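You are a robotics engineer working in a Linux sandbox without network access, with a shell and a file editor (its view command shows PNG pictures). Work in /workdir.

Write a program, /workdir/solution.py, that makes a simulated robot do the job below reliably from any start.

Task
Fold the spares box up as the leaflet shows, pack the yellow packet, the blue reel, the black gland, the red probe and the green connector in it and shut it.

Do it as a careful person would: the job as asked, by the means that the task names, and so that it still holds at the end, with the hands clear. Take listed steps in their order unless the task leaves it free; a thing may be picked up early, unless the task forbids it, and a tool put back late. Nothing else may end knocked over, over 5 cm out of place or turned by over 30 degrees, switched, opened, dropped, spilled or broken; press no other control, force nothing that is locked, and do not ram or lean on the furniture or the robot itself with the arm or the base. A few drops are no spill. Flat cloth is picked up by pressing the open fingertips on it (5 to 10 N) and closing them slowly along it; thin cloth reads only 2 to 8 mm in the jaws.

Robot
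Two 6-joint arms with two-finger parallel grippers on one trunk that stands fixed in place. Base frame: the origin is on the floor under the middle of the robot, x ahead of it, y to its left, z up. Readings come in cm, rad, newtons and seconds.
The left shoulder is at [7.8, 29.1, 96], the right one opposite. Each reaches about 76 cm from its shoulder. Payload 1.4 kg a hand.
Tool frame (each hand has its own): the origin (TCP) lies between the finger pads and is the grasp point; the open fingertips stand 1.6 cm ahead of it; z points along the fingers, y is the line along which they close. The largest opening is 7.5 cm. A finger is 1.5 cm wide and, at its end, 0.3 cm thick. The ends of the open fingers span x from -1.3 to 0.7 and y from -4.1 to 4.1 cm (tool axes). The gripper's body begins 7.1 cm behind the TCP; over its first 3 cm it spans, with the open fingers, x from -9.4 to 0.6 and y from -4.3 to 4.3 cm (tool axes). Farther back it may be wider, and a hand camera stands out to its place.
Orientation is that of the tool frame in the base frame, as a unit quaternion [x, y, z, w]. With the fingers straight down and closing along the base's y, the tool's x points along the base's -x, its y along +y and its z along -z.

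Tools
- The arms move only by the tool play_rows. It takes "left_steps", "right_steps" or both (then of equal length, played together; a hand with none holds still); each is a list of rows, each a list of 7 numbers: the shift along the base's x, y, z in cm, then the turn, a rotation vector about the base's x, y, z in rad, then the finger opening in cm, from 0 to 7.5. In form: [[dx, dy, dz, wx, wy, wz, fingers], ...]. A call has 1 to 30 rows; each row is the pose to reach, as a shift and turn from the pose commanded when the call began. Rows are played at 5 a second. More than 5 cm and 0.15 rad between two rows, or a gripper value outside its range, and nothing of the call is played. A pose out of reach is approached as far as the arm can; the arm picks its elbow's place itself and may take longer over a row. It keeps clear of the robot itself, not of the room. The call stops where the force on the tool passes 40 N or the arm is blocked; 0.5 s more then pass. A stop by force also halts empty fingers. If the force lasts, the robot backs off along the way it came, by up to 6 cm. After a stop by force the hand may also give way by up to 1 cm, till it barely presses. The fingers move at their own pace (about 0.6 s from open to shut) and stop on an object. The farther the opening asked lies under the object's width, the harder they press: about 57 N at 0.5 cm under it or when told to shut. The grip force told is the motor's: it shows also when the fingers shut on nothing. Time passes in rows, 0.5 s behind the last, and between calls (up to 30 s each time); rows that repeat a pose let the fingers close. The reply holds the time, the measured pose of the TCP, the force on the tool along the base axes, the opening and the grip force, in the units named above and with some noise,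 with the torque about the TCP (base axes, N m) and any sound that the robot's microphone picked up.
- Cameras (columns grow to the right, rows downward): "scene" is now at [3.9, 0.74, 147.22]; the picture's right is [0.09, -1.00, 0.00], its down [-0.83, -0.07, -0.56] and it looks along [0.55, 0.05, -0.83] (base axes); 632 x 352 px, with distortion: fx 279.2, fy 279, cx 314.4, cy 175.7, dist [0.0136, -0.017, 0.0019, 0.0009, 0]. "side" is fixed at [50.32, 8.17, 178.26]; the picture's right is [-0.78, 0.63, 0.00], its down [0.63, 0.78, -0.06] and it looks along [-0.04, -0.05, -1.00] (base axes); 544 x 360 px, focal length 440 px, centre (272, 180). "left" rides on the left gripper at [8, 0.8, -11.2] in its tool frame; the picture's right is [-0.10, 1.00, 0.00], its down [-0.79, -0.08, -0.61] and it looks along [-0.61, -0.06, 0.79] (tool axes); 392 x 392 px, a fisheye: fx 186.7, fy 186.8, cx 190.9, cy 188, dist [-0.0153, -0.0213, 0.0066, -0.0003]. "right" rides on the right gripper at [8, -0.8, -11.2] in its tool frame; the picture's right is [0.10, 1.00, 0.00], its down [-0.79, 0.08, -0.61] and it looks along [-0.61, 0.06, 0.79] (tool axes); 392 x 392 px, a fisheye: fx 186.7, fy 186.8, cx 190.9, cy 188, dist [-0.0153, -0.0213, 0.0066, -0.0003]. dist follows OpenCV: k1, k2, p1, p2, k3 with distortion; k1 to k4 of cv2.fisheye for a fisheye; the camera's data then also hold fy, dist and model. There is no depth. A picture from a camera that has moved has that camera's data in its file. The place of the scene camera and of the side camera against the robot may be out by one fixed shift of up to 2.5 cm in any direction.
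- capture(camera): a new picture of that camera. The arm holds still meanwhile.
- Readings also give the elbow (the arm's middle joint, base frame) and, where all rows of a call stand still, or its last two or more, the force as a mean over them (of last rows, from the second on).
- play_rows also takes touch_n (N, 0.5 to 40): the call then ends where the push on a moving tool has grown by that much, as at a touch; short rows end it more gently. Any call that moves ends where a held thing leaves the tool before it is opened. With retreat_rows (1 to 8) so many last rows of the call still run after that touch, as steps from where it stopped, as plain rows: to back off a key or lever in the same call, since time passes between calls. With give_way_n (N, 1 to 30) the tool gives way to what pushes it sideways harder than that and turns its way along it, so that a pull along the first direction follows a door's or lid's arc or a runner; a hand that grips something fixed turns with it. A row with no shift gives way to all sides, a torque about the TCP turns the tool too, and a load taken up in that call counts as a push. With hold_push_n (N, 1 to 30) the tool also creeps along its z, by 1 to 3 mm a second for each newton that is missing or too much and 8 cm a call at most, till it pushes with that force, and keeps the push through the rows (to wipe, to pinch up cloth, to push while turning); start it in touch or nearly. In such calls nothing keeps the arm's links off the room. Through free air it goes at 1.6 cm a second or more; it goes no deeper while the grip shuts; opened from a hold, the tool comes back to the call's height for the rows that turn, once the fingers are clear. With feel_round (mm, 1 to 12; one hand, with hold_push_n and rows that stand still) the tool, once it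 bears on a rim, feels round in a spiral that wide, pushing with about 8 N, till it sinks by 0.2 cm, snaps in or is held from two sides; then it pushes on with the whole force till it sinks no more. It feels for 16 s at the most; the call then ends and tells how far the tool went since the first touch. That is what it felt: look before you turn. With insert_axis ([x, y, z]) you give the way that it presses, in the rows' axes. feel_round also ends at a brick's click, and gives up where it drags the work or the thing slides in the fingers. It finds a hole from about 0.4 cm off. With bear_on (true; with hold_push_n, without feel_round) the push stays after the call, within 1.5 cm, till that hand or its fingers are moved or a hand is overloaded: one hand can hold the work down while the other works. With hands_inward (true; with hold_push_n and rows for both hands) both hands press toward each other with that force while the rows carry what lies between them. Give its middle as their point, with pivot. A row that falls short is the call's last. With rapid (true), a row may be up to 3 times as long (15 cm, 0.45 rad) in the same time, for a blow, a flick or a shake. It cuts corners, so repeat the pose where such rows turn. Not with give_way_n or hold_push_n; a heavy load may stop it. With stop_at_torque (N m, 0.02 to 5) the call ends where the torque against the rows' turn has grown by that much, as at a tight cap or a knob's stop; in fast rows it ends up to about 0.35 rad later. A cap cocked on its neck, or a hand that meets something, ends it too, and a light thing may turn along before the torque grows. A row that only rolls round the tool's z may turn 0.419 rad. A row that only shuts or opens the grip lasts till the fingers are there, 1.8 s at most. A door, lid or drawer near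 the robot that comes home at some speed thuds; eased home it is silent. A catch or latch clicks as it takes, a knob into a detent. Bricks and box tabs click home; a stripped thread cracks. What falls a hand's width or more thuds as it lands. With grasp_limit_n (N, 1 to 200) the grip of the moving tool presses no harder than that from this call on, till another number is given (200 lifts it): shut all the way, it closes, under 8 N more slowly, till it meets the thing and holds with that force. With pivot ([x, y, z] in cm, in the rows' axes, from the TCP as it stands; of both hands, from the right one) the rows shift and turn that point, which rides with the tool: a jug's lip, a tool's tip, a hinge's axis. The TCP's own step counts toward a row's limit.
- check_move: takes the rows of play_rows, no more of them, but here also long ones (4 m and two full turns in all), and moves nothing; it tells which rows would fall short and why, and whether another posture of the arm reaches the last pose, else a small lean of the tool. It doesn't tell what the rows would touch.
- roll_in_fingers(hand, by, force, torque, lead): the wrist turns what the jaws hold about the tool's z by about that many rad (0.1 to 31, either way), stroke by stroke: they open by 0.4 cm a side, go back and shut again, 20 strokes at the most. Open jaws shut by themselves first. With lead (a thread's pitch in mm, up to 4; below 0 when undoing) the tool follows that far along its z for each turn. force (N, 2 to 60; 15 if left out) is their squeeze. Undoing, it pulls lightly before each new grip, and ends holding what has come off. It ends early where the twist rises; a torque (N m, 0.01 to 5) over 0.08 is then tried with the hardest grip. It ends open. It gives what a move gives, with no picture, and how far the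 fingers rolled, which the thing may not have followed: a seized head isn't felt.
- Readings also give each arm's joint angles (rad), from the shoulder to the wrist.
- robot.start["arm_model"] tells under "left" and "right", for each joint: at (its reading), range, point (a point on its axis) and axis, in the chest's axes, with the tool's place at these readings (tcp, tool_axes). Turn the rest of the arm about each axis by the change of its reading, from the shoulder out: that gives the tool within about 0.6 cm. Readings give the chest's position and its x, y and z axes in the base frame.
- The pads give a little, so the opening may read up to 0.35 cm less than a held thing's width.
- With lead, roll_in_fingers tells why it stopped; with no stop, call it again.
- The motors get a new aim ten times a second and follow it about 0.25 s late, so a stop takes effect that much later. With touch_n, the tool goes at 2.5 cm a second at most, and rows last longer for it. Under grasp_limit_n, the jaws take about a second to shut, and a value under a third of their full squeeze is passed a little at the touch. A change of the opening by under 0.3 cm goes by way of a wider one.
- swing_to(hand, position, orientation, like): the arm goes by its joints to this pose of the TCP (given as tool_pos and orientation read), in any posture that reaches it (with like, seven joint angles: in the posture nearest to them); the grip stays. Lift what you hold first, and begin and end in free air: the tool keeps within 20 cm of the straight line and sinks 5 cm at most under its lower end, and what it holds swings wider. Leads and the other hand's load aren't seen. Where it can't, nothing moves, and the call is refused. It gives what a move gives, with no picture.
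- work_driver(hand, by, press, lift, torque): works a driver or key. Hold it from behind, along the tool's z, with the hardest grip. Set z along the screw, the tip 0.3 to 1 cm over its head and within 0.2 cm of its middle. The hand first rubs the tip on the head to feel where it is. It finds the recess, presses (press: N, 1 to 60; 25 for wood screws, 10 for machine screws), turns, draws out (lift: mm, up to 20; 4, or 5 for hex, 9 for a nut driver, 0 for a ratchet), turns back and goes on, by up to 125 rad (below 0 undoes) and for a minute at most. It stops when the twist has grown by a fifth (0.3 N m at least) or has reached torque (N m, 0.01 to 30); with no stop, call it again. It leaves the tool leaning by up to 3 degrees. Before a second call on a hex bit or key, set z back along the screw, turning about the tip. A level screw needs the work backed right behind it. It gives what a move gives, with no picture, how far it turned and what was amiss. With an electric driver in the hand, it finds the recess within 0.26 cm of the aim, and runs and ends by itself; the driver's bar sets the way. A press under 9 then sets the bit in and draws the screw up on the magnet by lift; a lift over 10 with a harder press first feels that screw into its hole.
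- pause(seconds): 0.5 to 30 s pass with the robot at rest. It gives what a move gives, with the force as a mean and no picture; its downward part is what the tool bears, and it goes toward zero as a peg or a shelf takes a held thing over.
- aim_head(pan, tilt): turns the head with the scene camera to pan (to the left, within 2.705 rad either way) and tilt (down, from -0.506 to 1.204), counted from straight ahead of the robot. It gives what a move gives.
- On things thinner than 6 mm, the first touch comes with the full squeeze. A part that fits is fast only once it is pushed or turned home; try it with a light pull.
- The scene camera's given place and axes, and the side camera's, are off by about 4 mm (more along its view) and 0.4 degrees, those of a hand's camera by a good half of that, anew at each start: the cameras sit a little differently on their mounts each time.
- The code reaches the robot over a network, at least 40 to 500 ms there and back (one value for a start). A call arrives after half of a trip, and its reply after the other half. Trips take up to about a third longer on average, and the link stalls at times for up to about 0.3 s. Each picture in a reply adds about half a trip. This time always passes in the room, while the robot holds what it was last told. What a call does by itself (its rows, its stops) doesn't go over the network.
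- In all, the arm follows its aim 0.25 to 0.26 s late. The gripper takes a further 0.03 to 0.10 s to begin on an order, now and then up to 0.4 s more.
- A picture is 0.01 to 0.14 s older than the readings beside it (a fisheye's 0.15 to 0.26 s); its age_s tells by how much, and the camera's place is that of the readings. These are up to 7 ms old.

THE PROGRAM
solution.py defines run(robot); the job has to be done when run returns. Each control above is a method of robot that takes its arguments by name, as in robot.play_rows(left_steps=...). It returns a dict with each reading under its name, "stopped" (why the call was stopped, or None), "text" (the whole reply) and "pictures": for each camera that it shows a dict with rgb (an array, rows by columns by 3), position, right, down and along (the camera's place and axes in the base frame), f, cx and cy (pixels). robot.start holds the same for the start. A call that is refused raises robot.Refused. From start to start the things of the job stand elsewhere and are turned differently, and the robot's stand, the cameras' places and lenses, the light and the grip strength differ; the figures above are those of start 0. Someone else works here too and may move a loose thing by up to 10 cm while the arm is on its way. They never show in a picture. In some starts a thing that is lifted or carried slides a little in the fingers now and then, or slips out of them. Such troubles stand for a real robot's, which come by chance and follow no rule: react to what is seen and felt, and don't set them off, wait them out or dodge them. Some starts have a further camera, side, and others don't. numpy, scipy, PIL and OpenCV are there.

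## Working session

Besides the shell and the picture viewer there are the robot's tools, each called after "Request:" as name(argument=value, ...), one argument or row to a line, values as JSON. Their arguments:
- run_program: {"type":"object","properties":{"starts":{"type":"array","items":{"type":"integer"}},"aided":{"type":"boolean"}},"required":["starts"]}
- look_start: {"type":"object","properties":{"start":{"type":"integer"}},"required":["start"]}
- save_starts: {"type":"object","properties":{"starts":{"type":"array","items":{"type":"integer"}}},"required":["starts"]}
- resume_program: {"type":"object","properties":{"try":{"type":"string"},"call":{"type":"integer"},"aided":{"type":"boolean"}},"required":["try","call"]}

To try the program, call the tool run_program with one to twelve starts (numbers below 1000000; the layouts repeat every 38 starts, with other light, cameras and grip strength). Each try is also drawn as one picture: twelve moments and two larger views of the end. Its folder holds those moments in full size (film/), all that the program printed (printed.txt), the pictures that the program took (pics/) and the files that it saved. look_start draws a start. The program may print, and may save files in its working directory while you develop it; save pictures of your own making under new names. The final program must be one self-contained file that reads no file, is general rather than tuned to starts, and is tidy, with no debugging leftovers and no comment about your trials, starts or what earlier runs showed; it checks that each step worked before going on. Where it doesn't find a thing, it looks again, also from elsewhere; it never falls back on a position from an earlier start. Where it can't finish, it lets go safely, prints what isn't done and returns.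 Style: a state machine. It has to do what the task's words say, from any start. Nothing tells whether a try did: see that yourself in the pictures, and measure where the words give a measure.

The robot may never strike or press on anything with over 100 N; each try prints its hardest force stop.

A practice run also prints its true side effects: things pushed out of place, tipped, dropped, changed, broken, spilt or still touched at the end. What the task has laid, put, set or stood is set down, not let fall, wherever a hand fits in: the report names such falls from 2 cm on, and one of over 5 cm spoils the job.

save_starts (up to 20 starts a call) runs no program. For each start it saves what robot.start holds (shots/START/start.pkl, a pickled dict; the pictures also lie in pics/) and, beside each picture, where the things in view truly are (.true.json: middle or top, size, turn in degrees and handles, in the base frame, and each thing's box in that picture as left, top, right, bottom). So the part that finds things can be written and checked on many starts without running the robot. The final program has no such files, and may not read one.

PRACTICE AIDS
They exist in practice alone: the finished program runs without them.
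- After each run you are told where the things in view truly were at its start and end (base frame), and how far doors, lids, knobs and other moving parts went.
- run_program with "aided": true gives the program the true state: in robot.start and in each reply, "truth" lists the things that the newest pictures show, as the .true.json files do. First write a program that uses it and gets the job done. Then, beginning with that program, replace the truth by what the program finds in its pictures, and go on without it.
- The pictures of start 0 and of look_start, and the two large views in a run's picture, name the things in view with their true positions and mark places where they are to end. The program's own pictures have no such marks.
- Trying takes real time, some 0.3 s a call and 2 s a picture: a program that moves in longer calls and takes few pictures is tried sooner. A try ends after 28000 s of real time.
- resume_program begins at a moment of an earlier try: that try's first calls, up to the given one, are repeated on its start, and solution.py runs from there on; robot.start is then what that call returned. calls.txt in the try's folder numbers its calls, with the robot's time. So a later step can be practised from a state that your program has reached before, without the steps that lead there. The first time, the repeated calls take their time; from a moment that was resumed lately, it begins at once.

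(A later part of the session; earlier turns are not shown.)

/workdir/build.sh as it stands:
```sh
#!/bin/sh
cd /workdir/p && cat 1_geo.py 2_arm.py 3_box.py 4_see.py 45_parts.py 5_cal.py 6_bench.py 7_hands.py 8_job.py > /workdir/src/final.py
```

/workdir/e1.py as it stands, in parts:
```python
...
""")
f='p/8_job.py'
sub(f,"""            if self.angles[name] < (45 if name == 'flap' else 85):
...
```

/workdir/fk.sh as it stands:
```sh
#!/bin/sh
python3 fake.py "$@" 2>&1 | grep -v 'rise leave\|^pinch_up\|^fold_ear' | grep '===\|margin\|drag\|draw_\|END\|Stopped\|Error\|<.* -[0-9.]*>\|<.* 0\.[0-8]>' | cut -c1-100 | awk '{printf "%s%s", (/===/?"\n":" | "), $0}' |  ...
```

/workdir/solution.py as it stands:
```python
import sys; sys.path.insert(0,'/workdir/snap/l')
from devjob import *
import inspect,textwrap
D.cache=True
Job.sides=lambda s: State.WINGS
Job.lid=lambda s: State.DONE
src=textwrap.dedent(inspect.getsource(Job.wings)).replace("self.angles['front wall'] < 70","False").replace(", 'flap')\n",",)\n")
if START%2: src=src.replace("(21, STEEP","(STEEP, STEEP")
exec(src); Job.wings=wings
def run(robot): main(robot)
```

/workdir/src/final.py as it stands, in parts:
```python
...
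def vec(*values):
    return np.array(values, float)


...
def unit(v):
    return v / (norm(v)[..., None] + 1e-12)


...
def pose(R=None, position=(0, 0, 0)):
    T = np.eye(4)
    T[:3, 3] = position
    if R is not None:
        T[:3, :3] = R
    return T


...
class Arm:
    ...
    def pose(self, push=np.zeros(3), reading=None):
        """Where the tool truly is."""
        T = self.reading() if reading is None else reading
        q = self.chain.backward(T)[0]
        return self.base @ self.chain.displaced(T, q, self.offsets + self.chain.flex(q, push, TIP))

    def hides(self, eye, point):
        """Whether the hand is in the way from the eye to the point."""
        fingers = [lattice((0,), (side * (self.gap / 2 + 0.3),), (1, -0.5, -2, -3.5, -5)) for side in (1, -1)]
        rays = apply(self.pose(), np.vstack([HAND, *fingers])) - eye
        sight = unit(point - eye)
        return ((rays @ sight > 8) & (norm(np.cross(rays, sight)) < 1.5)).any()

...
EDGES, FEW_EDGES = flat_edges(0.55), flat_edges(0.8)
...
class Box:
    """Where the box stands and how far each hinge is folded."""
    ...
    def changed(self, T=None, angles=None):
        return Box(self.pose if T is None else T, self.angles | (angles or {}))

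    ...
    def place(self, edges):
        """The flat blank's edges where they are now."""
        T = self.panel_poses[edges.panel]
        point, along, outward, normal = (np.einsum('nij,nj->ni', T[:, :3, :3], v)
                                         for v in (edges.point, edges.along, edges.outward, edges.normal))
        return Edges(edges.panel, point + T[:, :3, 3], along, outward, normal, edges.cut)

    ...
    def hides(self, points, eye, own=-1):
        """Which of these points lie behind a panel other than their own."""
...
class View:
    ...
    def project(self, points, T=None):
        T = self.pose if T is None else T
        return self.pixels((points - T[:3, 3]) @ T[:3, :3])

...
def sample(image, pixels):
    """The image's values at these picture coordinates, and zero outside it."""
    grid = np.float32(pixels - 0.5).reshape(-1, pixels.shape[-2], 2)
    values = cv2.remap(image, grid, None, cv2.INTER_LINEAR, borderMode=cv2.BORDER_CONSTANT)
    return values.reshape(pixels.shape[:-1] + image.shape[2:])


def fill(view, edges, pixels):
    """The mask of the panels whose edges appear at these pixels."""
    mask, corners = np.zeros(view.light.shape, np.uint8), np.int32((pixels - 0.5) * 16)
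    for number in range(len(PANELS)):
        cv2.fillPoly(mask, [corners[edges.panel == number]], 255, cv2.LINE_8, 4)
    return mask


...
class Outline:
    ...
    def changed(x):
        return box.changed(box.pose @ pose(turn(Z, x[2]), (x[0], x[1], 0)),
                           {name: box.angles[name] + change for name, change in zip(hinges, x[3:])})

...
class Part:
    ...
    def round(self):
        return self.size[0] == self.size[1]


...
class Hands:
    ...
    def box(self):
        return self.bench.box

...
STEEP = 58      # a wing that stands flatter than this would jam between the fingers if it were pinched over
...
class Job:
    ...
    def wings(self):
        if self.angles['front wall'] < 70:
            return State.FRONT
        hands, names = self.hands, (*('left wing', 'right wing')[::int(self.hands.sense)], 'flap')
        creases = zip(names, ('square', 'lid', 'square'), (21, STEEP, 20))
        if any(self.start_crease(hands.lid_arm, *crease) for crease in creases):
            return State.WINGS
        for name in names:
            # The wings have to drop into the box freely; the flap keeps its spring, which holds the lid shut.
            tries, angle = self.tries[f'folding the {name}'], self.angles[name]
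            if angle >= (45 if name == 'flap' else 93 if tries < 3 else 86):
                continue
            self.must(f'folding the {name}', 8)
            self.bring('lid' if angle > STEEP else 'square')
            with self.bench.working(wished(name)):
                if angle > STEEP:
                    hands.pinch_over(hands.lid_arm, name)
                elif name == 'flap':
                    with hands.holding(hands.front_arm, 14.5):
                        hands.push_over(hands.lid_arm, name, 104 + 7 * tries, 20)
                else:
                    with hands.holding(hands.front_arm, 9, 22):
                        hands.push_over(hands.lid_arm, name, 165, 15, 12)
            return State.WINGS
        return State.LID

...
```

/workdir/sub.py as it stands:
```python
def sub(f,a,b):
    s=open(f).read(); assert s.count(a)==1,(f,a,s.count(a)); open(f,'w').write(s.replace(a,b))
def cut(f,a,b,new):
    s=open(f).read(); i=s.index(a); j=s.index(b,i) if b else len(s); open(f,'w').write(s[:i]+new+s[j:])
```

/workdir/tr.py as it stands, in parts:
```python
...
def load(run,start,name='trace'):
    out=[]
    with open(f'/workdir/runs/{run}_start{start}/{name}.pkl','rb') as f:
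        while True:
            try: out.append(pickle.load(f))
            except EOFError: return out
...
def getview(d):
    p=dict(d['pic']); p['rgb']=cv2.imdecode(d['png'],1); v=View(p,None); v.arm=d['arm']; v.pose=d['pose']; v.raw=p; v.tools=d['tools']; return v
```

```bash
cd /workdir; sed -n 1,260p p/7_hands.py
```

```text
# ------------------------------------------------------------------ handling

def along_panels(*steps, outside=0.0):
    """The point reached from the back wall's hinge by steps of (fold, length), then that far outside the last panel."""
    point, slope = vec(0, 7.15, CARD / 2), 0
    for fold, length in steps:
        slope += fold
        point = point + length * vec(0, cosd(slope), sind(slope))
    return point + outside * vec(0, sind(slope), -cosd(slope))


WALL = 86       # the back wall's angle while the wings hook on the ears
# The lid's way up: the back wall's angle, the lid's, how far from the lid's hinge it is pushed and how hard.
SWING = ((25, 8, 12, 1), (38, 12, 12, 1), (50, 15, 12, 1), (65, 22, 10, 1.5), (78, 30, 8, 2), (85, 40, 6.3, 2.5),
         (87, 50, 6, 3), (WALL, 57, 6, 3))
# The tilts and forces with which the hand tries, in turn, to get a flat panel's edge off the table.
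STROKES = ((-3.3, 20.5), (-3.3, 19), (-4.3, 19), (-2.8, 21.5), (-3.8, 17))


class Hands:
    """What the hands do to the box and the parts. Points and directions are in the box frame."""

    def __init__(self, bench):
        self.bench, self.rig = bench, bench.rig
        self.sense = bench.sense
        self.front_arm, self.lid_arm = self.rig.arms[::int(self.sense)]

    @property
    def box(self):
        return self.bench.box

    def own_end(self, arm):
        return -Y if arm is self.front_arm else Y

    def inward(self, arm, tilt):
        """Fingers closing across the box and the hand leaning toward its own end, away from the other hand."""
        return facing(-bearing(self.own_end(arm)), tilt)

    @contextmanager
    def holding(self, arm, y, tilt=30):
        """Wraps a piece of work during which this arm presses the box on the table."""
        arm.press(self.box.way((0, y, CARD), self.inward(arm, tilt), 0, -20 * Z, vec(0.6, 0, TIP[2])))
        yield
        arm.rise()

    def flatten_front(self):
        """Presses the inner wall back down, out of the front ears' way."""
        with self.holding(self.front_arm, -15):
            self.rig.pause(0.5)

    def drag(self, goal):
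        """Slides the box to the goal under the fingertips of both hands."""
        boxes = [self.box.changed(blend(self.box.pose, goal, share)) for share in np.linspace(0, 1, 5)]
        angles, paths = self.box.angles, {}
        front_spots = (-3,) if max(angles.values()) > 60 else (-10, -4) if angles['wall top'] > 5 else (-15, -10, -4)
        for arm, spots in ((self.front_arm, front_spots), (self.lid_arm, (22, 17))):
            def plan(y, tilt):
                points = [apply(box.pose, (0, y, CARD)) for box in boxes]
                R = facing(bearing(points[2] - arm.chain.shoulder), tilt)
                push = 8 * (0.55 * unit(points[-1] - points[0]) - Z)
                return [Way.to(points[0], R, 0, -8 * Z), *(Way.to(point, R, 0, push) for point in points[1:])]

            paths[arm] = arm.plan(plan, [(y, tilt) for tilt in (10, 20, 30, 40) for y in spots], 2)
            arm.travel(paths[arm][0].moved(6 * Z))
        self.rig.move({arm: [path[0].moved(Z)] for arm, path in paths.items()})
        self.rig.move({arm: [path[0].moved(-0.5 * Z), path[0]] for arm, path in paths.items()}, 0.5, grasp_limit_n=200)
        self.bench.box = boxes[2]
        self.rig.move(paths, 1.2, hold=1)
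        ends = {arm: path[-1] for arm, path in paths.items()}
        for _ in range(3):
            lags = {arm: (path[-1].point - apply(arm.pose(path[-1].push), TIP)) * (1, 1, 0) for arm, path in paths.items()}
            if max(map(norm, lags.values())) < 0.3:
                break
            ends = {arm: replace(end, pose=pose(None, np.clip(lags[arm], -1, 1)) @ end.pose) for arm, end in ends.items()}
            self.rig.move({arm: [end] for arm, end in ends.items()}, 0.6, hold=1)
        self.rig.move({arm: [Way(arm.pose()).moved(Z * z) for z in (0, 0.6, 1.5, 6)] for arm in paths})
        self.bench.box = boxes[-1]

    def across_crease(self, arm, name, inside, top, level, force):
        """Chooses how the hand stands across a crease, with its inner fingertip that far inside it, so that it can
        tilt about that tip from level to top. Returns the function that gives its waypoints."""
        panel, out = PANELS[name], vec(*PANELS[name].out)

        def way(sign, lean, along, tilt, gap, force=0, x=0, z=0, order=None):
            R = tool_axes(out * sind(tilt) - Z * cosd(tilt), sign * out) @ turn(Y, lean * max(tilt, 0) / top)
            point = panel.hinge + out * (x - inside) + np.cross(Z, out) * along + Z * (z + CARD / 2)
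            inner_tip = vec(TIP[0] - 0.55 * np.sign(lean), -sign * (gap / 2 + 0.15), TIP[2])
            return self.box.way(point, R, gap if order is None else order, -force * Z, inner_tip)

        def plan(*option):
            at = partial(way, *option)
            return [at(0, 7, z=6), at(level, 7, force), at(25, 5, 16), at(top, 4, 12), at(top, 4, z=2)]

        shifts = (0, -1.5, 1.5) if 'wing' in name else (0, -2, 2, -4, 4)
        options = sorted(product((1, -1), (0, -10, 10, -20, 20), shifts), key=lambda o: abs(o[1]) + 1.7 * abs(o[2]))
        return partial(way, *arm.choose(plan, options, 2)[0])

    def pinch_up(self, arm, name, start, attempt):
        """Starts a crease: one fingertip holds the card down inside it while the other lifts the panel by its edge."""
        panel, flat, top = PANELS[name], start < (8 if name == 'wall top' else 13), 39 if name == 'wall top' else 48
        out, length = vec(*panel.out), panel.length
        edge = length * cosd(max(0, start - 6))
        inside = 1.4 if name == 'wall top' else 0.8 if flat else 1.5
        wide, (level, force) = min(WIDE, inside + edge + 0.75), STROKES[attempt % len(STROKES)]
        if not flat:
            level, force = -1.5, min(force, 19)
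        way = self.across_crease(arm, name, inside, top, level, force)
        arm.travel(way(level, wide, z=6))
        arm.go(way(level, wide, z=3.2))
        arm.settle(way(level, wide, z=0.9))
        landing = way(level, wide, z=-0.6)
        arm.go(landing, step=0.5, hold=1)
        error = (apply(arm.pose(-3 * Z), landing.at) - way(level, wide).point) @ self.box.pose[:3, :3]
        way = partial(way, x=error @ out, z=error[2] - 0.12 * flat)
        arm.go(way(level, wide, force), step=0.6)

        def span(tilt, fold, inside=inside):
            if fold > 90 + tilt:
                return inside * sind(fold) / sind(fold - tilt)
            return inside * cosd(tilt) + length * cosd(fold - tilt) - 0.15

        shut = inside + length - 1.2 if flat else 0
        arm.go(way(level, span(level, start), force, order=shut), hold=3, grasp_limit_n=7)
        if flat:
            tilts = (*np.arange(level + 0.3, 0, 0.32), 0, 1, 2, 3.5)
            arm.go(*(way(tilt, span(0, 0) - 0.15, force, order=shut) for tilt in tilts))
        gap = arm.gap
        if name == 'wall top' and flat and gap < length + 0.35:
            # The inner fingertip has slid up to the crease: going on would bend the inner wall's crease instead.
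            return arm.go(way(3.5, gap, 3, order=gap + 0.5), way(3.5, wide, z=0.5), way(3.5, wide, z=7))
        arm.go(way(3.5 * flat, gap, force, order=shut), grasp_limit_n=11)
        inside_now = max(0, gap + 0.15 - length * cosd(start))
        ahead = bearing((inside_now + length * cosd(start), length * sind(start))) - level
        ways = []
        for tilt in np.linspace(3.5, top, 9)[1:]:
            fold = tilt + ahead + np.degrees(np.arcsin(min(1, inside_now * sind(tilt + ahead) / length)))
            ways.append(way(tilt, span(tilt, fold, inside_now), np.interp(tilt, (10, 50), (force, 11.5)), order=0.8 * shut))
        arm.go(*ways[:-1], arm.eased(ways[-1]), step=4, hold=1)
        gap, arm.trim = arm.gap, np.zeros(6)
        tip = apply(arm.pose(), way(top, gap).at) - way(top, gap, x=0).point
        way, wide = partial(way, x=tip @ self.box.pose[:3, :3] @ out), min(WIDE, max(gap + 1, 3 + inside))
        arm.go(way(top, gap, 3, order=gap + 0.5), way(top, wide, z=0.5), way(top / 2, wide, z=2.7), way(top / 2, wide, z=7))

    def pinch_over(self, arm, name):
        """Folds a started wing right over, from where it springs back upright: one fingertip holds the lid down
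        where the wing's edge will land, and the other closes on it from above."""
        length, start, top = PANELS[name].length, self.box.angles[name] - 6, 42
        inside = min(4, WIDE - 0.5 - length * cosd(start))
        way = self.across_crease(arm, name, inside, top, 3, 16)
        wide = min(WIDE, inside + length * cosd(start) + 1)
        arm.travel(way(3, wide, z=7))
        arm.settle(way(3, wide, z=4.8))
        arm.go(way(3, wide, z=0.9), step=1.5)
        arm.go(way(3, wide, z=-0.5), way(3, wide, 16), step=0.5, grasp_limit_n=200)
        tilts, folds = np.linspace((3, start + 6), (top, 90 + top), 9)[1:].T
        gaps = inside * cosd(tilts) + length * cosd(folds - tilts)
        arm.follow(*(arm.eased(way(tilt, gap, 16)) for tilt, gap in zip(tilts, gaps)), step=1.2, ramp=True, hold=2)
        arm.follow(arm.eased(way(top, 1.2, 16, x=-0.5, order=0.9)), step=0.3, ramp=True, hold=4, grasp_limit_n=25)
        self.rig.pause(7)
        arm.trim = np.zeros(6)
        arm.follow(way(top, 2, 4), way(top, 4.5, z=0.4), way(top, 6.6, z=0.6), way(top / 2, 6.6, z=3), way(top / 2, 6.6, z=7),
                   step=2, ramp=True)

    def bear_on(self, panel, hinge, fold, R, moment):
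        """The waypoint at which the shut fingers bear on a panel's outside, folded that far, with that moment in N cm."""
        out, wing = vec(*panel.out), 'wing' in panel.name
        bite = 2 if wing else 1.3       # how far the tips reach past its edge
        lever = panel.length - bite * min(1, fold / (135 if wing else 90)) ** 4
        radial, normal = out * cosd(fold) + Z * sind(fold), Z * cosd(fold) - out * sind(fold)
        edge, corners = hinge + radial * panel.length, FINGERS[FINGERS[:, 2] > -bite - 0.15] @ R.T
        if fold > 90:
            point = edge - radial * bite - normal * ((corners @ normal).max() + CARD / 2)
            return self.box.way(point, R, 0, (normal - 0.15 * wing * radial) * moment / lever)
        depth = min(bite, edge[2] - 0.45)
        corners = corners[corners[:, 2] <= depth + 0.1]
        point = edge - Z * depth + out * (((corners - Z * depth) @ normal).max() + CARD / 2) / sind(fold)
        slope = min(90 - fold, 30)
        return self.box.way(point, R, 0, (Z * sind(slope) - out * cosd(slope)) * moment / lever / sind(fold + slope))

    def push_over(self, arm, name, top, moment, force=0):
        """Folds a started panel to that angle, from where it springs back. Beyond 135 degrees it is pressed down."""
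        panel, start = PANELS[name], max(15, self.box.angles[name])
        out = vec(*panel.out)
        away = self.own_end(arm) * abs(out[0]) + self.sense * X * abs(out[1])
        hinge = panel.hinge + away * (3 if 'side' in name else 0.5)
        outward, aside = np.array([out, self.own_end(arm)]) @ self.box.pose[:3, :3].T
        steep = min(top, 135)

        def turned(tilt, lean, roll):
            R = tool_axes(-Z - out * np.tan(np.radians(tilt)) - away * np.tan(np.radians(lean)), np.cross(out, Z))
            return R @ turn(Z, roll)

        def plan(*option):
            at = partial(self.bear_on, panel, hinge, R=turned(*option))
            ways = [at(fold, moment=moment * min((fold - start + 5) / 55, 0.5 + fold / 260))
                    for fold in np.linspace(start, steep, 10)]
            down = force * unit(at(135 if 'wing' in name else top, moment=1).push)
            ways += [replace(at(135 + (top - 135) * share, moment=0), push=ways[9].push * (1 - share) + down * share)
                     for share in (0.5, 1) if force]
            back = [at(steep, moment=0.6 * moment)]
            back += [at(fold, moment=0).moved(0.3 * Z) for fold in np.linspace(steep, 0.57 * top - 3, 4)[1:]]
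            return [ways[0].moved(1.5 * outward + Z * z) for z in (8, 0.7, 0)] + ways + back + [back[-1].moved(5 * Z + outward + 3 * aside)]

        if out[0]:
            options = sorted(product((0, 10, -10), (18, 28, 8), range(-150, 181, 30)),
                             key=lambda o: abs(abs(o[2]) - 90) / 30 + abs(o[0] - 4) / 10 + abs(o[1] - 20) / 12)
        else:
            options = product((25, 12, 0), (0, 15, 30), (90, -90))
        options = [option for option in options if (FINGERS[:32] @ turned(*option).T @ -out).max() < 1.25]
        ways = [arm.eased(way) for way in arm.plan(plan, options, 0.9)]
        arm.travel(ways[0])
        arm.settle(ways[1])
        arm.go(*ways[2:-5], step=1, hold=2)
        if force:
            self.rig.pause(8)
        else:
            arm.settle(ways[-6], 0.1)
        arm.trim = np.zeros(6)
        arm.go(*ways[-5:], step=1.5)

    def fold_ear(self, arm, name):
        """Swings an ear in with the fingertips and then squeezes it against its side."""
        sx, sy = np.sign(PANELS[name].hinge[:2])
        out, start = sx * X, min(self.box.angles[name], 60)
        outer = -np.sign(self.inward(arm, 0)[:, 1] @ out)

        def turned(lean, tilt, roll):
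            R = turn(np.cross(out, Z), -tilt) @ self.inward(arm, lean)
            return R @ turn(Z, roll * np.sign(-R[:, 1] @ out))

        def overhang(option):
            return (FINGERS[:72] @ turned(*option[:3]).T @ -out).max()

        def plan(lean, tilt, roll, last_tilt):
            def swing(fold, radius, off, gap=0, push=1.5, up=0):
                share = np.clip((fold - 35) / 55, 0, 1)
                radial, normal = vec(-sx * sind(fold), sy * cosd(fold), 0), vec(sx * cosd(fold), sy * sind(fold), 0)
                return self.box.way(vec(9.15 * sx, 6.83 * sy, 1.2 + share + up) + radial * radius + normal * off,
                                    turned(lean, tilt + (last_tilt - tilt) * share, roll * (1 - share)), gap,
                                    -normal * push, TIP + Y * outer * gap / 2)

            def astride(gap, y, x=0, up=0):
                return self.box.way((sx * (9.45 - gap / 2 - x), sy * y, 2.2 + up), turned(lean, last_tilt, 0), gap)

            return [swing(start, 4.7, 2.4, 0, 0, 5.5), swing(start, 4.7, 2.4, 0, 0),
                    *(swing(fold, np.interp(fold, (0, 50), (4.8, 4.4)), 0.7) for fold in np.linspace(start, max(start, 50), 5)),
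                    swing(70, 4.2, 0.8, 3), swing(90, 4.1, 1, 5.7), swing(110, 4.1, 0.8, 5.3), swing(130, 4, 0.6, 3.9),
                    astride(2.6, 3.8), astride(0.9, 3.5),
                    astride(0.9, 3.5, 0.6), astride(2.2, 3.8, 0.7), astride(3.3, 4.8, 0.7), astride(3.8, 6.2, 0.7),
                    astride(3.8, 7.5, 0.6), astride(3.8, 8.8, 0.3), astride(3.8, 9, 0, 4.5)]

        options = [option for option in product((30, 22), (20, 12, 5, -3), (0, 30, 60, 90), (0, -8, 8))
                   if overhang(option) < 0.8 and (option[0] == 30 or option[1] == 20)]
        options.sort(key=lambda option: max(overhang(option), 0.62) + option[2] / 3000 + abs(option[3]) / 100)
        ways = arm.plan(plan, options, 1.2)
        arm.travel(ways[0])
        arm.settle(ways[1])
        arm.go(*ways[2:13], step=1.3, hold=6, ramp=True, grasp_limit_n=25)
```

```bash
cd /workdir; cat > q31.py <<'E'
from tr import *
import glob,time
def parts(views,box):
    edges=box.place(FEW_EDGES); out=np.zeros(4)
    for view in views:
        pixels, ahead, within = view.project(np.array([edges.point, edges.point + 0.05 * edges.along, edges.point - edges.outward]))
        across = unit(ahead - pixels)[:, ::-1] * (1, -1)
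        line = pixels[:, None] + across[:, None] * vec(-2.2, -1, 0, 1, 2.2)[:, None]
        shade, hue, card = sample(view.cues, line).T
        covered = sample(fill(view, edges, pixels), line[:, ::4]).T / 127.5 - 1
        step = np.hypot((shade[3] - shade[1]) / 0.1, (hue[3] - hue[1]) / 0.04)
        strength = np.minimum(np.maximum(step, (shade[::4].min(0) - shade[2]) / 0.055), 3)
        seen = strength / (1 + strength) - 0.45
        vis=~box.hides(edges.point, view.pose[:3, 3], edges.panel)
        ok=(shade.max(0) > -0.95); pen=0.5 * np.minimum(covered * card[::4], 0).sum(0)
        width=np.minimum(1,np.abs(((within-pixels)*across).sum(1)))
        s0=np.where(edges.cut, seen, 0.15 * np.maximum(seen, 0))*vis
        out[0]+=(s0+pen)@ok
        out[1]+=(s0*width+pen)@ok
        out[2]+=(s0*(0.5+0.5*width)+pen)@ok
        ok2=(shade.max(0) > -0.95)
        out[3]+=(s0*width*np.where(view.arm,1,1.5)+pen)@ok
    return out
rows=[]
part=int(sys.argv[1])
ds=sorted(sum((glob.glob(f'runs/{r}_start*') for r in ('067','068','071','073','074')),[]))[part::2]
for d in ds:
    run,s=d[5:8],int(d.split('start')[1])
    try: L=load(run,s,'log')
    except Exception: continue
    for e in L:
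        if e['kind']!='look' or 'true' not in e: continue
        names=[n for n in e['hoped'] if ('wing' in n or 'side' in n or 'ear' in n or n=='flap') and e['true'][1].get(n,0)>45 and 'lid' not in e['hoped']]
        if not names: continue
        views=[getview(v) for v in e['views']]; box=Box(*e['got'])
        for n in names:
            A=np.arange(40,112,3)
            rows.append((run,s,e['n'],n,e['true'][1][n],e['got'][1][n],A,np.array([parts(views,box.changed(None,{n:a})) for a in A])))
pickle.dump(rows,open(f'/tmp/q31_{part}.pkl','wb'))
E
time (OMP_NUM_THREADS=1 OPENBLAS_NUM_THREADS=1 python3 q31.py 0 & OMP_NUM_THREADS=1 OPENBLAS_NUM_THREADS=1 python3 q31.py 1; wait)
cat > q32.py <<'E'
import pickle,numpy as np
R=sum((pickle.load(open(f'/tmp/q31_{p}.pkl','rb')) for p in (0,1)),[])
for kind in ('wing','side','ear','flap'):
    r=[x for x in R if kind in x[3]]
    for v in range(r[0][7].shape[1]):
        err=np.array([x[6][x[7][:,v].argmax()]-x[4] for x in r])
        mar=np.array([x[7][np.abs(x[6]-x[4])<=8,v].max()-x[7][np.abs(x[6]-x[4])>12,v].max() for x in r])
        print(kind,len(r),v,'med %.1f'%np.median(err),'>5:',(abs(err)>5).sum(),'>8:',(abs(err)>8).sum(),'>12:',(abs(err)>12).sum(),'margins',np.sort(mar)[:8].round(1), np.median(mar).round(1))
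E
python3 q32.py
```

```text
wing 120 0 med -0.7 >5: 18 >8: 5 >12: 4 margins [-2.8 -2.2 -1.1 -0.9 -0.2  0.2  2.8  3.7] 12.7
wing 120 1 med -1.5 >5: 31 >8: 8 >12: 5 margins [-4.  -3.9 -2.4 -2.2 -2.1 -1.6  1.9  2.1] 10.7
wing 120 2 med -1.4 >5: 22 >8: 7 >12: 5 margins [-3.3 -3.1 -1.4 -1.2 -0.7 -0.3  2.8  3.8] 12.0
wing 120 3 med -1.2 >5: 32 >8: 7 >12: 2 margins [-2.1 -1.9 -0.   0.3  0.8  0.9  1.9  2.4] 11.9
side 154 0 med 0.1 >5: 1 >8: 1 >12: 0 margins [ 0.1 13.9 16.1 16.6 18.1 21.5 21.5 23.1] 53.3
side 154 1 med -0.2 >5: 2 >8: 1 >12: 0 margins [ 0.1 16.3 18.2 19.1 20.7 21.5 22.6 22.8] 50.9
side 154 2 med -0.0 >5: 2 >8: 1 >12: 0 margins [ 0.1 16.4 17.3 18.8 19.6 21.3 21.5 23. ] 52.6
side 154 3 med -0.1 >5: 1 >8: 1 >12: 0 margins [ 1.4 18.8 19.5 22.1 22.6 23.7 25.2 25.3] 55.8
ear 99 0 med -1.1 >5: 7 >8: 0 >12: 0 margins [4.1 4.4 4.4 4.4 4.5 4.6 4.7 4.8] 7.7
ear 99 1 med -0.7 >5: 15 >8: 0 >12: 0 margins [2.3 2.3 2.3 2.8 3.2 3.2 3.6 3.6] 5.2
ear 99 2 med -1.1 >5: 9 >8: 0 >12: 0 margins [3.3 3.4 3.9 3.9 4.  4.1 4.2 4.3] 6.4
ear 99 3 med -0.9 >5: 14 >8: 0 >12: 0 margins [2.6 2.9 3.3 3.6 3.7 3.9 4.  4.5] 6.3
flap 14 0 med -1.8 >5: 0 >8: 0 >12: 0 margins [ 6.7  8.1  9.1 10.6 10.8 11.2 11.5 13.1] 12.3
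flap 14 1 med -0.6 >5: 0 >8: 0 >12: 0 margins [ 8.8 10.4 11.1 12.1 12.5 12.7 12.8 14.3] 13.6
flap 14 2 med -0.9 >5: 0 >8: 0 >12: 0 margins [ 7.6  9.  10.1 11.5 11.7 12.  12.  13.7] 12.8
flap 14 3 med -0.6 >5: 0 >8: 0 >12: 0 margins [10.9 12.9 13.9 14.1 14.7 15.2 15.6 17.6] 16.6
real	0m17.977s
user	0m30.430s
sys	0m0.453s
```

```bash
cd /workdir; cat > q32.py <<'E'
import pickle,numpy as np
R=sum((pickle.load(open(f'/tmp/q31_{p}.pkl','rb')) for p in (0,1)),[])
r=[x for x in R if 'wing' in x[3]]
lo=[(round(x[7][x[6]<91,0].max()-x[7][x[6]>=91,0].max(),1),x[4]) for x in r if x[4]<86]
hi=[(round(x[7][x[6]>=91,0].max()-x[7][x[6]<91,0].max(),1),x[4],x[0],x[1],round(x[5])) for x in r if x[4]>=91]
print([(float(a),b) for a,b in sorted(lo)[:10]]); print([(float(h[0]),)+h[1:] for h in sorted(hi)[:14]])
E
python3 q32.py; sed -n 260,515p p/7_hands.py
```

```text
[(-2.2, 85.1), (1.5, 84.0), (8.2, 84.4), (14.2, 83.4), (17.9, 81.4), (19.9, 79.0), (21.2, 80.3), (21.8, 71.1), (23.2, 78.3), (23.9, 70.9)]
[(-3.7, 92.0, '074', 77, 86), (-2.8, 97.5, '074', 77, 68), (-2.2, 94.7, '074', 77, 68), (-1.1, 97.5, '074', 77, 68), (-0.9, 97.5, '074', 77, 68), (0.2, 96.8, '074', 77, 68), (2.0, 97.5, '074', 77, 106), (2.5, 93.7, '073', 67, 96), (2.5, 97.1, '073', 67, 94), (2.6, 98.1, '074', 67, 94), (2.9, 95.1, '073', 92, 100), (3.7, 102.9, '067', 50, 112), (3.9, 91.2, '073', 50, 94), (4.4, 96.8, '074', 65, 96)]
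        arm.go(*ways[2:13], step=1.3, hold=6, ramp=True, grasp_limit_n=25)
        arm.go(*ways[13:], step=1.5, ramp=True)

    def at_front(self, y, z, tilt=0, gap=0, push=(0, 0, 0), x=4):
        """A waypoint of the inner fingertip at the front wall, the hand leaning toward the robot."""
        R = tool_axes(Y * sind(tilt) - Z * cosd(tilt), -self.sense * Y) @ turn(Y, -25)
        return self.box.way((x * self.sense, y, z), R, gap, push, TIP - Y * self.sense * (gap / 2 + 0.15))

    def fingertips(self, arm, outer=0):
        """The place of the point between the fingertips, or of the outer one."""
        return apply(inverse(self.box.pose) @ arm.pose(), TIP + outer * Y * self.sense * arm.gap / 2)

    def work_front(self, way, **options):
        """A move at the front wall. A stop ends only this move: letting go would make the wall spring open."""
        try:
            self.front_arm.follow(self.front_arm.eased(way), **options)
        except Stopped:
            self.lid_arm.follow(self.lid_arm.pressing, step=1)

    def roll_front(self):
        """Raises the front wall and rolls the inner wall over the ears, ending with both between the pads."""
        arm, way = self.front_arm, self.at_front
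        # A wall that has sprung back half rolled no longer draws itself upright: the outer finger has to push it.
        again = self.box.angles['front wall'] > 20
        if again:
            arm.travel(way(-12, 11, 42, 5))
            ways = [way(-12, 6.3, 42, 5), way(-7.5, 6.3, 42, 5, (0, 1, -1)), way(-3.7, 6.2, 39, 4.8, (0, 3.5, -3))]
        else:
            arm.travel(way(-20, 6, 35))
            arm.go(way(-19.5, 0.7, 35), step=1.5, hold=1)
            ways = [way(-16.5, 0.7, 35)]
            ways += [way(-7.15 - reach * cosd(fold), 0.14 + reach * sind(fold), 35, gap, vec(0, sind(fold), cosd(fold)) * 1.5)
                     for fold, reach, gap in ((15, 8.8, 0), (30, 8.5, 0), (45, 8.3, 0), (60, 8.2, 1.8), (75, 8.2, 3.6), (90, 8.2, 5.4))]
            ways += [way(-5.5, 7.9, 35, 6.1, (0, 1.9, -0.7)), way(-4.5, 7.25, 35, 5.6, (0, 2.3, -2.5)),
                     way(-3.5, 6.4, 35, 4.85, (0, 3.2, -4.5))]
        arm.follow(*ways, step=1.2, ramp=True, grasp_limit_n=200)
        if self.fingertips(arm, 1)[2] > 4.8:
            raise Stopped('the outer finger has landed on top of the wall')
        arm.follow(way(-3.45, 5.4, 33, 4.5, (0, 3.5, -6)), way(-3.45, 4.5, 26, 4.3, (0, 3, -7)),
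                   way(-3.55, 3.55, 17, 3.95, (0, 1.5, -7)), step=1.2, ramp=True, hold=1)
        for inward, down in ((0, 8), (3, 12), (-3, 12), (4, 16), (-5, 16), (4, 17.5), (-5, 17.5)):
            if self.fingertips(arm)[2] < 2:
                break
            self.work_front(way(-3.6, 2.4, 8, 3.75, (0, inward, -down)), step=1, hold=1)
            if self.fingertips(arm)[2] < 2.8:
                break
        self.work_front(way(-4.7, 1.6, -2, 2.6, -3.5 * Z), step=1.2, ramp=True)

    def straddle_front(self):
        """Lowers the open fingers over a front wall that stands rolled over."""
        way = self.at_front(-4.7, 1.6, -2, 3.4)
        self.front_arm.travel(way.moved(8 * Z))
        self.front_arm.settle(way.moved(5 * Z))
        self.front_arm.go(way, step=1.2, grasp_limit_n=200)

    def lock_front(self):
        """Squeezes the inner wall's foot up to the slots and strokes it down under a light grip, till its tabs are in."""
        arm, way = self.front_arm, self.at_front
        for grip in (6, 3, 9, 5, 2, 7):
            if self.rig.clicks >= 2 or arm.gap > 4.3:
                break
            for tilt, gap in ((-8, 1.7), (0, 1.1)):
                self.work_front(replace(way(-6.05, 1.15, tilt, gap), gap=0), step=0.5, hold=4)
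            if arm.gap > 1.25:
                break
            self.work_front(way(-6.7, 1.15), hold=4, grasp_limit_n=grip)
            self.work_front(way(-6.7, 1.15, push=-14 * Z), step=0.7, hold=2)
            self.work_front(way(-5.6, 1.3, -4, 2.2), step=1, hold=1, grasp_limit_n=200)
        for x, z in ((4, 2), (4, 2), (4.3, 2.6), (7, 9)):
            arm.follow(way(-3.5, z, 0, 6.5, x=x), step=2)

    def press_wall_top(self):
        """Drives the inner wall's tabs home from above."""
        self.front_arm.press(self.at_front(-6.45, 5.55, 5, push=-25 * Z, x=0))
        self.front_arm.rise()

    def behind(self, point, tilt, push=(0, 0, 0), gap=0):
        """A waypoint of the lid hand's leading fingertip, the hand leaning away from the box."""
        R = tool_axes(-Y * sind(tilt) - Z * cosd(tilt), -self.sense * Y) @ turn(Y, -18)
        return self.box.way(point, R, gap, push, TIP + Y * self.sense * (gap / 2 + 0.15))

    def lift_lid(self):
        """Takes the flap between the pads and lifts the lid by it, so that it springs back clear of the table."""
        arm, angles = self.lid_arm, self.box.angles

        def way(wall, lid, gap=0.0, along=1.7, force=0.0):
            flap = angles['flap'] - wall / 8
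            R = self.behind(np.zeros(3), 90 - wall - lid - flap).pose[:3, :3]
            push = self.box.pose[:3, :3] @ vec(0, -sind(wall + lid), cosd(wall + lid)) * force
            return Way.to(apply(self.box.pose, along_panels((wall, 5.12), (lid, 13.3), (flap, along))), R, gap, push)

        start = max(0, angles['back wall']), max(0, angles['lid'])
        arm.travel(way(*start, 3.2, 8))
        arm.settle(way(*start, 3.2, 5.5))
        arm.go(way(*start, 3.2), step=1.2, hold=1)
        arm.grip(0, hold=4, grasp_limit_n=20)
        folds = [fold for fold in ((10, 4), (22, 9), (35, 14), (48, 20)) if sum(fold) > sum(start)]
        arm.follow(*(way(*fold, force=1.5) for fold in folds), step=1.5, hold=8)
        arm.follow(way(35, 14, force=1), way(22, 8), step=1.5)
        arm.go(way(20, 7, 3.2), way(20, 7, 3.2, 8), step=1.5)

    def on_lid(self, wall, lid, along, force):
        """The waypoint at which the lid hand bears on the lid's outside, that far from its hinge."""
        slope = wall + lid
        point = along_panels((wall, 5.12), (lid, along), outside=np.interp(slope, (30, 70), (0.8, 0.2)))
        return self.behind(point, np.interp(slope, (30, 90, 150), (48, 42, 32)), force * vec(0, -sind(slope), cosd(slope)))

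    def astride_lid(self, lid, moment=0.0, backing=0.0, along=6.0):
        """The waypoint at which one fingertip holds the lid at that angle, against its crease and that moment in N cm,
        while the other one backs the upright wall with that force."""
        moment += np.clip(0.5 * (lid - self.box.angles['lid']), 0, 0.26 * lid)
        tip = along_panels((WALL, 5.12), (lid, along), outside=0.2)
        spread = tip - along_panels((WALL, 4.75 - along / 10), outside=0.2)
        push = max(0.3, moment / along) * vec(0, -sind(WALL + lid), cosd(WALL + lid)) - backing * Y
        return replace(self.behind(tip, 180 - bearing(spread[1:]), push, norm(spread) - 0.15), at=TIP)

    def on_flap(self, lid, flap, along, force, off=0.0):
        """The waypoint at which the front hand bears on the flap's outside while the back wall stands."""
        slope = WALL + lid + flap
        _, y, z = along_panels((WALL, 5.12), (lid, 13.3), (flap, along), outside=0.2 + off)
        return self.at_front(y, z, 42, 0, force * vec(0, -sind(slope), cosd(slope)), x=0)

    def swing_lid(self, folds):
        """Sets the lid hand behind the lid and pushes it up through these stations of on_lid."""
        pusher, back = self.lid_arm, self.box.pose[:3, 1]
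        wall, lid = self.box.angles['back wall'], self.box.angles['lid']
        start = self.on_lid(wall, lid, folds[0][2], 0)
        pusher.travel(start.moved(5 * back + 6 * Z))
        pusher.follow(start.moved(4 * back), start, *(self.on_lid(*fold) for fold in folds if sum(fold[:2]) > wall + lid),
                      step=1.5, grasp_limit_n=200)

    def raise_lid(self):
        """Stands the back wall and the lid up, and lets them spring back."""
        self.swing_lid(SWING[:5])
        self.rig.pause(3)
        last = self.on_lid(30, 6, 12, 0)
        self.lid_arm.go(self.on_lid(65, 22, 10, 1), self.on_lid(48, 14, 12, 0), last, last.moved(4 * self.box.pose[:3, 1]),
                        last.moved(5 * self.box.pose[:3, 1] + 6 * Z), step=2)

    def lower_lid(self):
        """Swings the lid over until the wings are in and the flap hangs before the front wall, and holds it there."""
        holder, pusher, rest = self.front_arm, self.lid_arm, self.box.angles['lid']
        holder.press(self.at_front(-6.3, 5.45, 50, push=(0, 1, -9), x=0))
        # A lid that has been down before is slack: only a push next to its hinge stands the back wall up.
        folds = SWING if rest < 28 else [(wall, min(rest + wall / 7, 64), 1.6, wall / 18) for wall in (55, 70, 80, WALL)]
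        self.swing_lid(folds)
        _, lid, along, force = folds[-1]
        tip, normal = along_panels((WALL, 5.12), (lid, along), outside=0.2), vec(0, -sind(WALL + lid), cosd(WALL + lid))
        pusher.follow(self.behind(tip, 177 - WALL - lid, force * normal, along + 1.4),
                      self.astride_lid(lid, backing=1.5, along=along), self.astride_lid(58, backing=2), step=0.7, ramp=True)
        holder.trim, holder.pressing = np.zeros(6), None
        holder.follow(*(self.at_front(y, z, 50, x=0) for y, z in ((-6.3, 5.9), (-7.5, 6.5), (-11.5, 8), (-12, 14))), step=1.5)
        pusher.settle(self.astride_lid(62, backing=1), 0.06)

    def tuck_flap(self):
        """Bends the flap in over the front wall while the lid comes down, and presses the lid home."""
        tucker, pusher, rest = self.front_arm, self.lid_arm, self.box.angles['flap']
        tucker.go(self.on_flap(62, rest, 3.0, 0, off=3))
        tucker.settle(self.on_flap(62, rest, 3.0, 0, off=1.5))

        def both(lid, flap, along, extra=0.0):
            force = 0.36 * (flap - rest + 3) / along
            return {tucker: self.on_flap(lid, flap, along, force),
                    pusher: self.astride_lid(lid, extra - force * (along + 13.3 * cosd(flap)), -force * sind(WALL + lid + flap))}

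        def play(*steps):
            self.rig.move({arm: [both(*step)[arm] for step in steps] for arm in (tucker, pusher)}, 0.6, hold=1)

        play(*((62, flap, np.interp(flap, (50, 105), (3.1, 2.8))) for flap in np.linspace(rest, 102, 7)))
        self.rig.settle(both(63, 104, 2.8), 0.08)
        play((68, 104, 2.8), (73, 103, 2.8))
        play((77, 101, 2.7, 5), (81, 98, 2.1, 20))
        tucker.trim = np.zeros(6)
        self.rig.move({tucker: [self.at_front(y, z, 42, x=0) for y, z in ((-6.3, 6.4), (-8, 7.2), (-11, 10))],
                       pusher: [self.astride_lid(85, 25, 3)]}, 0.7)
        pusher.trim = np.zeros(6)
        pusher.follow(self.astride_lid(95, 60, 4), step=0.5, hold=4)
        pusher.leave(0.3 * Z + 0.6 * self.box.pose[:3, 1], 2 * Z + self.box.pose[:3, 1], 8 * Z + 2 * self.box.pose[:3, 1])

    def press_lid(self):
        """Presses a lid that is nearly shut home, next to the flap."""
        self.front_arm.press(self.box.way((0, -3.5, 5), self.inward(self.front_arm, 20), 0, -10 * Z))
        self.rig.pause(10)
        self.front_arm.rise()

    @staticmethod
    def grasp(part, place, heading, tilt):
        """The waypoints from which a part is looked at and at which the open fingers stand round it.
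        The heading is counted from its length."""
        width = part.size[0] if part.round else abs(cosd(heading)) * part.size[1] + abs(sind(heading)) * part.size[0]
        R, slant = place[:3, :3] @ facing(heading, tilt), 0.6 * abs(sind(tilt))
        way = Way.to(apply(place, Z * (0.4 + slant)) + R[:, 2] * slant, R, min(WIDE, width + 2.2))
        return [way.moved(5 * Z - 6 * R[:, 2], WIDE), way]

    def draw_closer(self, arm, part):
        """Slides a part that lies too far off for any grip toward the arm, under the fingertips."""
        place = self.bench.places[part]
        away = unit((place[:3, 3] - arm.chain.shoulder) * (1, 1, 0))

        def plan(tilt, roll):
            start = Way.to(apply(place, 1.7 * Z), facing(bearing(away), tilt) @ turn(Z, roll), 0, -4 * Z)
            return [start.moved(4 * Z), start, replace(start.moved(-9 * away), push=-4 * Z - 2 * away)]

        above, start, end = arm.plan(plan, product((45, 52, 58, 64), (0, 90, -90)), 0.7)
        arm.travel(above)
        arm.settle(start.moved(1.5 * Z), 0.06)
        arm.go(start, end, step=0.7, hold=2)
        arm.leave(0.8 * Z, 5 * Z)

    def pick(self, arm, part, grip):
        """Looks at a part from close by and takes it up. Tells whether it is in the fingers."""
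        for _ in range(2):
            expected = self.bench.places[part]
            above, way = self.grasp(part, expected, *grip)
            arm.travel(above)
            arm.go(above, hold=1)
            if not self.bench.locate(part, arm):
                return False
            above, way = self.grasp(part, self.bench.places[part], *grip)
            if arm.margin([above, way]) < 0:
                return False
            if norm(self.bench.places[part][:3, 3] - expected[:3, 3]) < 3:
                break
        arm.settle(way.moved(3 * Z))
        arm.go(way, step=1.2)
        arm.grip(0, hold=4, grasp_limit_n=30)
        if arm.gap < 0.7 * part.size[1]:
            arm.grip(way.gap, hold=2)
            arm.go(way.moved(8 * Z), step=2)
            return False
        arm.load = way
        return self.carry(arm, partial(arm.go, way.moved(3 * Z, 0), step=1.5))

    @staticmethod
    def carry(arm, move):
        """Makes a move with a part, going on if it only shifts in the fingers. Tells whether it is still held."""
        for _ in range(4):
            if arm.gap < 0.6 or move() is None:
                break
            arm.grip(0, hold=3)
        if arm.gap < 0.6:
            arm.load = None
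        return arm.load is not None

    def put(self, arm, way):
        """Carries the part just above what is in its path and sets it down. Tells whether it was held till then."""
        surface, path = self.box.surface(), np.linspace(apply(arm.pose(), TIP), way.point, 20)
        height = surface[cdist(surface[:, :2], path[:, :2]).min(1) < 9, 2].max(initial=TABLE + 2) + 2.5
        moves = (partial(arm.travel, way.moved(Z * (height - way.point[2]), 0), height),
                 partial(arm.settle, way.moved(2.6 * Z, 0)), partial(arm.go, way.moved(-0.1 * Z, 0), step=0.8, hold=1))
        if not all(self.carry(arm, move) for move in moves):
            return False
        gap, arm.load = arm.gap + 1, None
        arm.grip(gap, hold=2)
        arm.go(way.moved(Z * 3, gap), way.moved(Z * 8, gap), step=2)
        return True
```

```bash
cd /workdir; python3 - <<'E'
from sub import *
sub('p/8_job.py',"if angle >= (45 if name == 'flap' else 93 if tries < 3 else 86):","if angle >= (45 if name == 'flap' else 93 if tries < 3 else 86 if tries < 5 else STEEP):")
E
./build.sh; timeout 500 ./fk.sh 3 | tail -4 | cut -c1-300; cp src/final.py solution.py; python3 -m pyflakes solution.py 2>&1 | head; wc solution.py; rm -rf bak/p_m; cp -r p bak/p_m
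```

```text
=== start 3 | drag | drag | drag | drag | margin right -0.2 <genexpr> start_crease pinch_up | margin right 0.2 <genexpr> start_crease pinch_up | margin right 0.2 <genexpr> start_crease pinch_up | Stopped because shutting the lid failed. Not done: shutting the box. | END SHUT 1538 s cpu 8
python3.13: No module named pyflakes
  2139  13545 109590 solution.py
```

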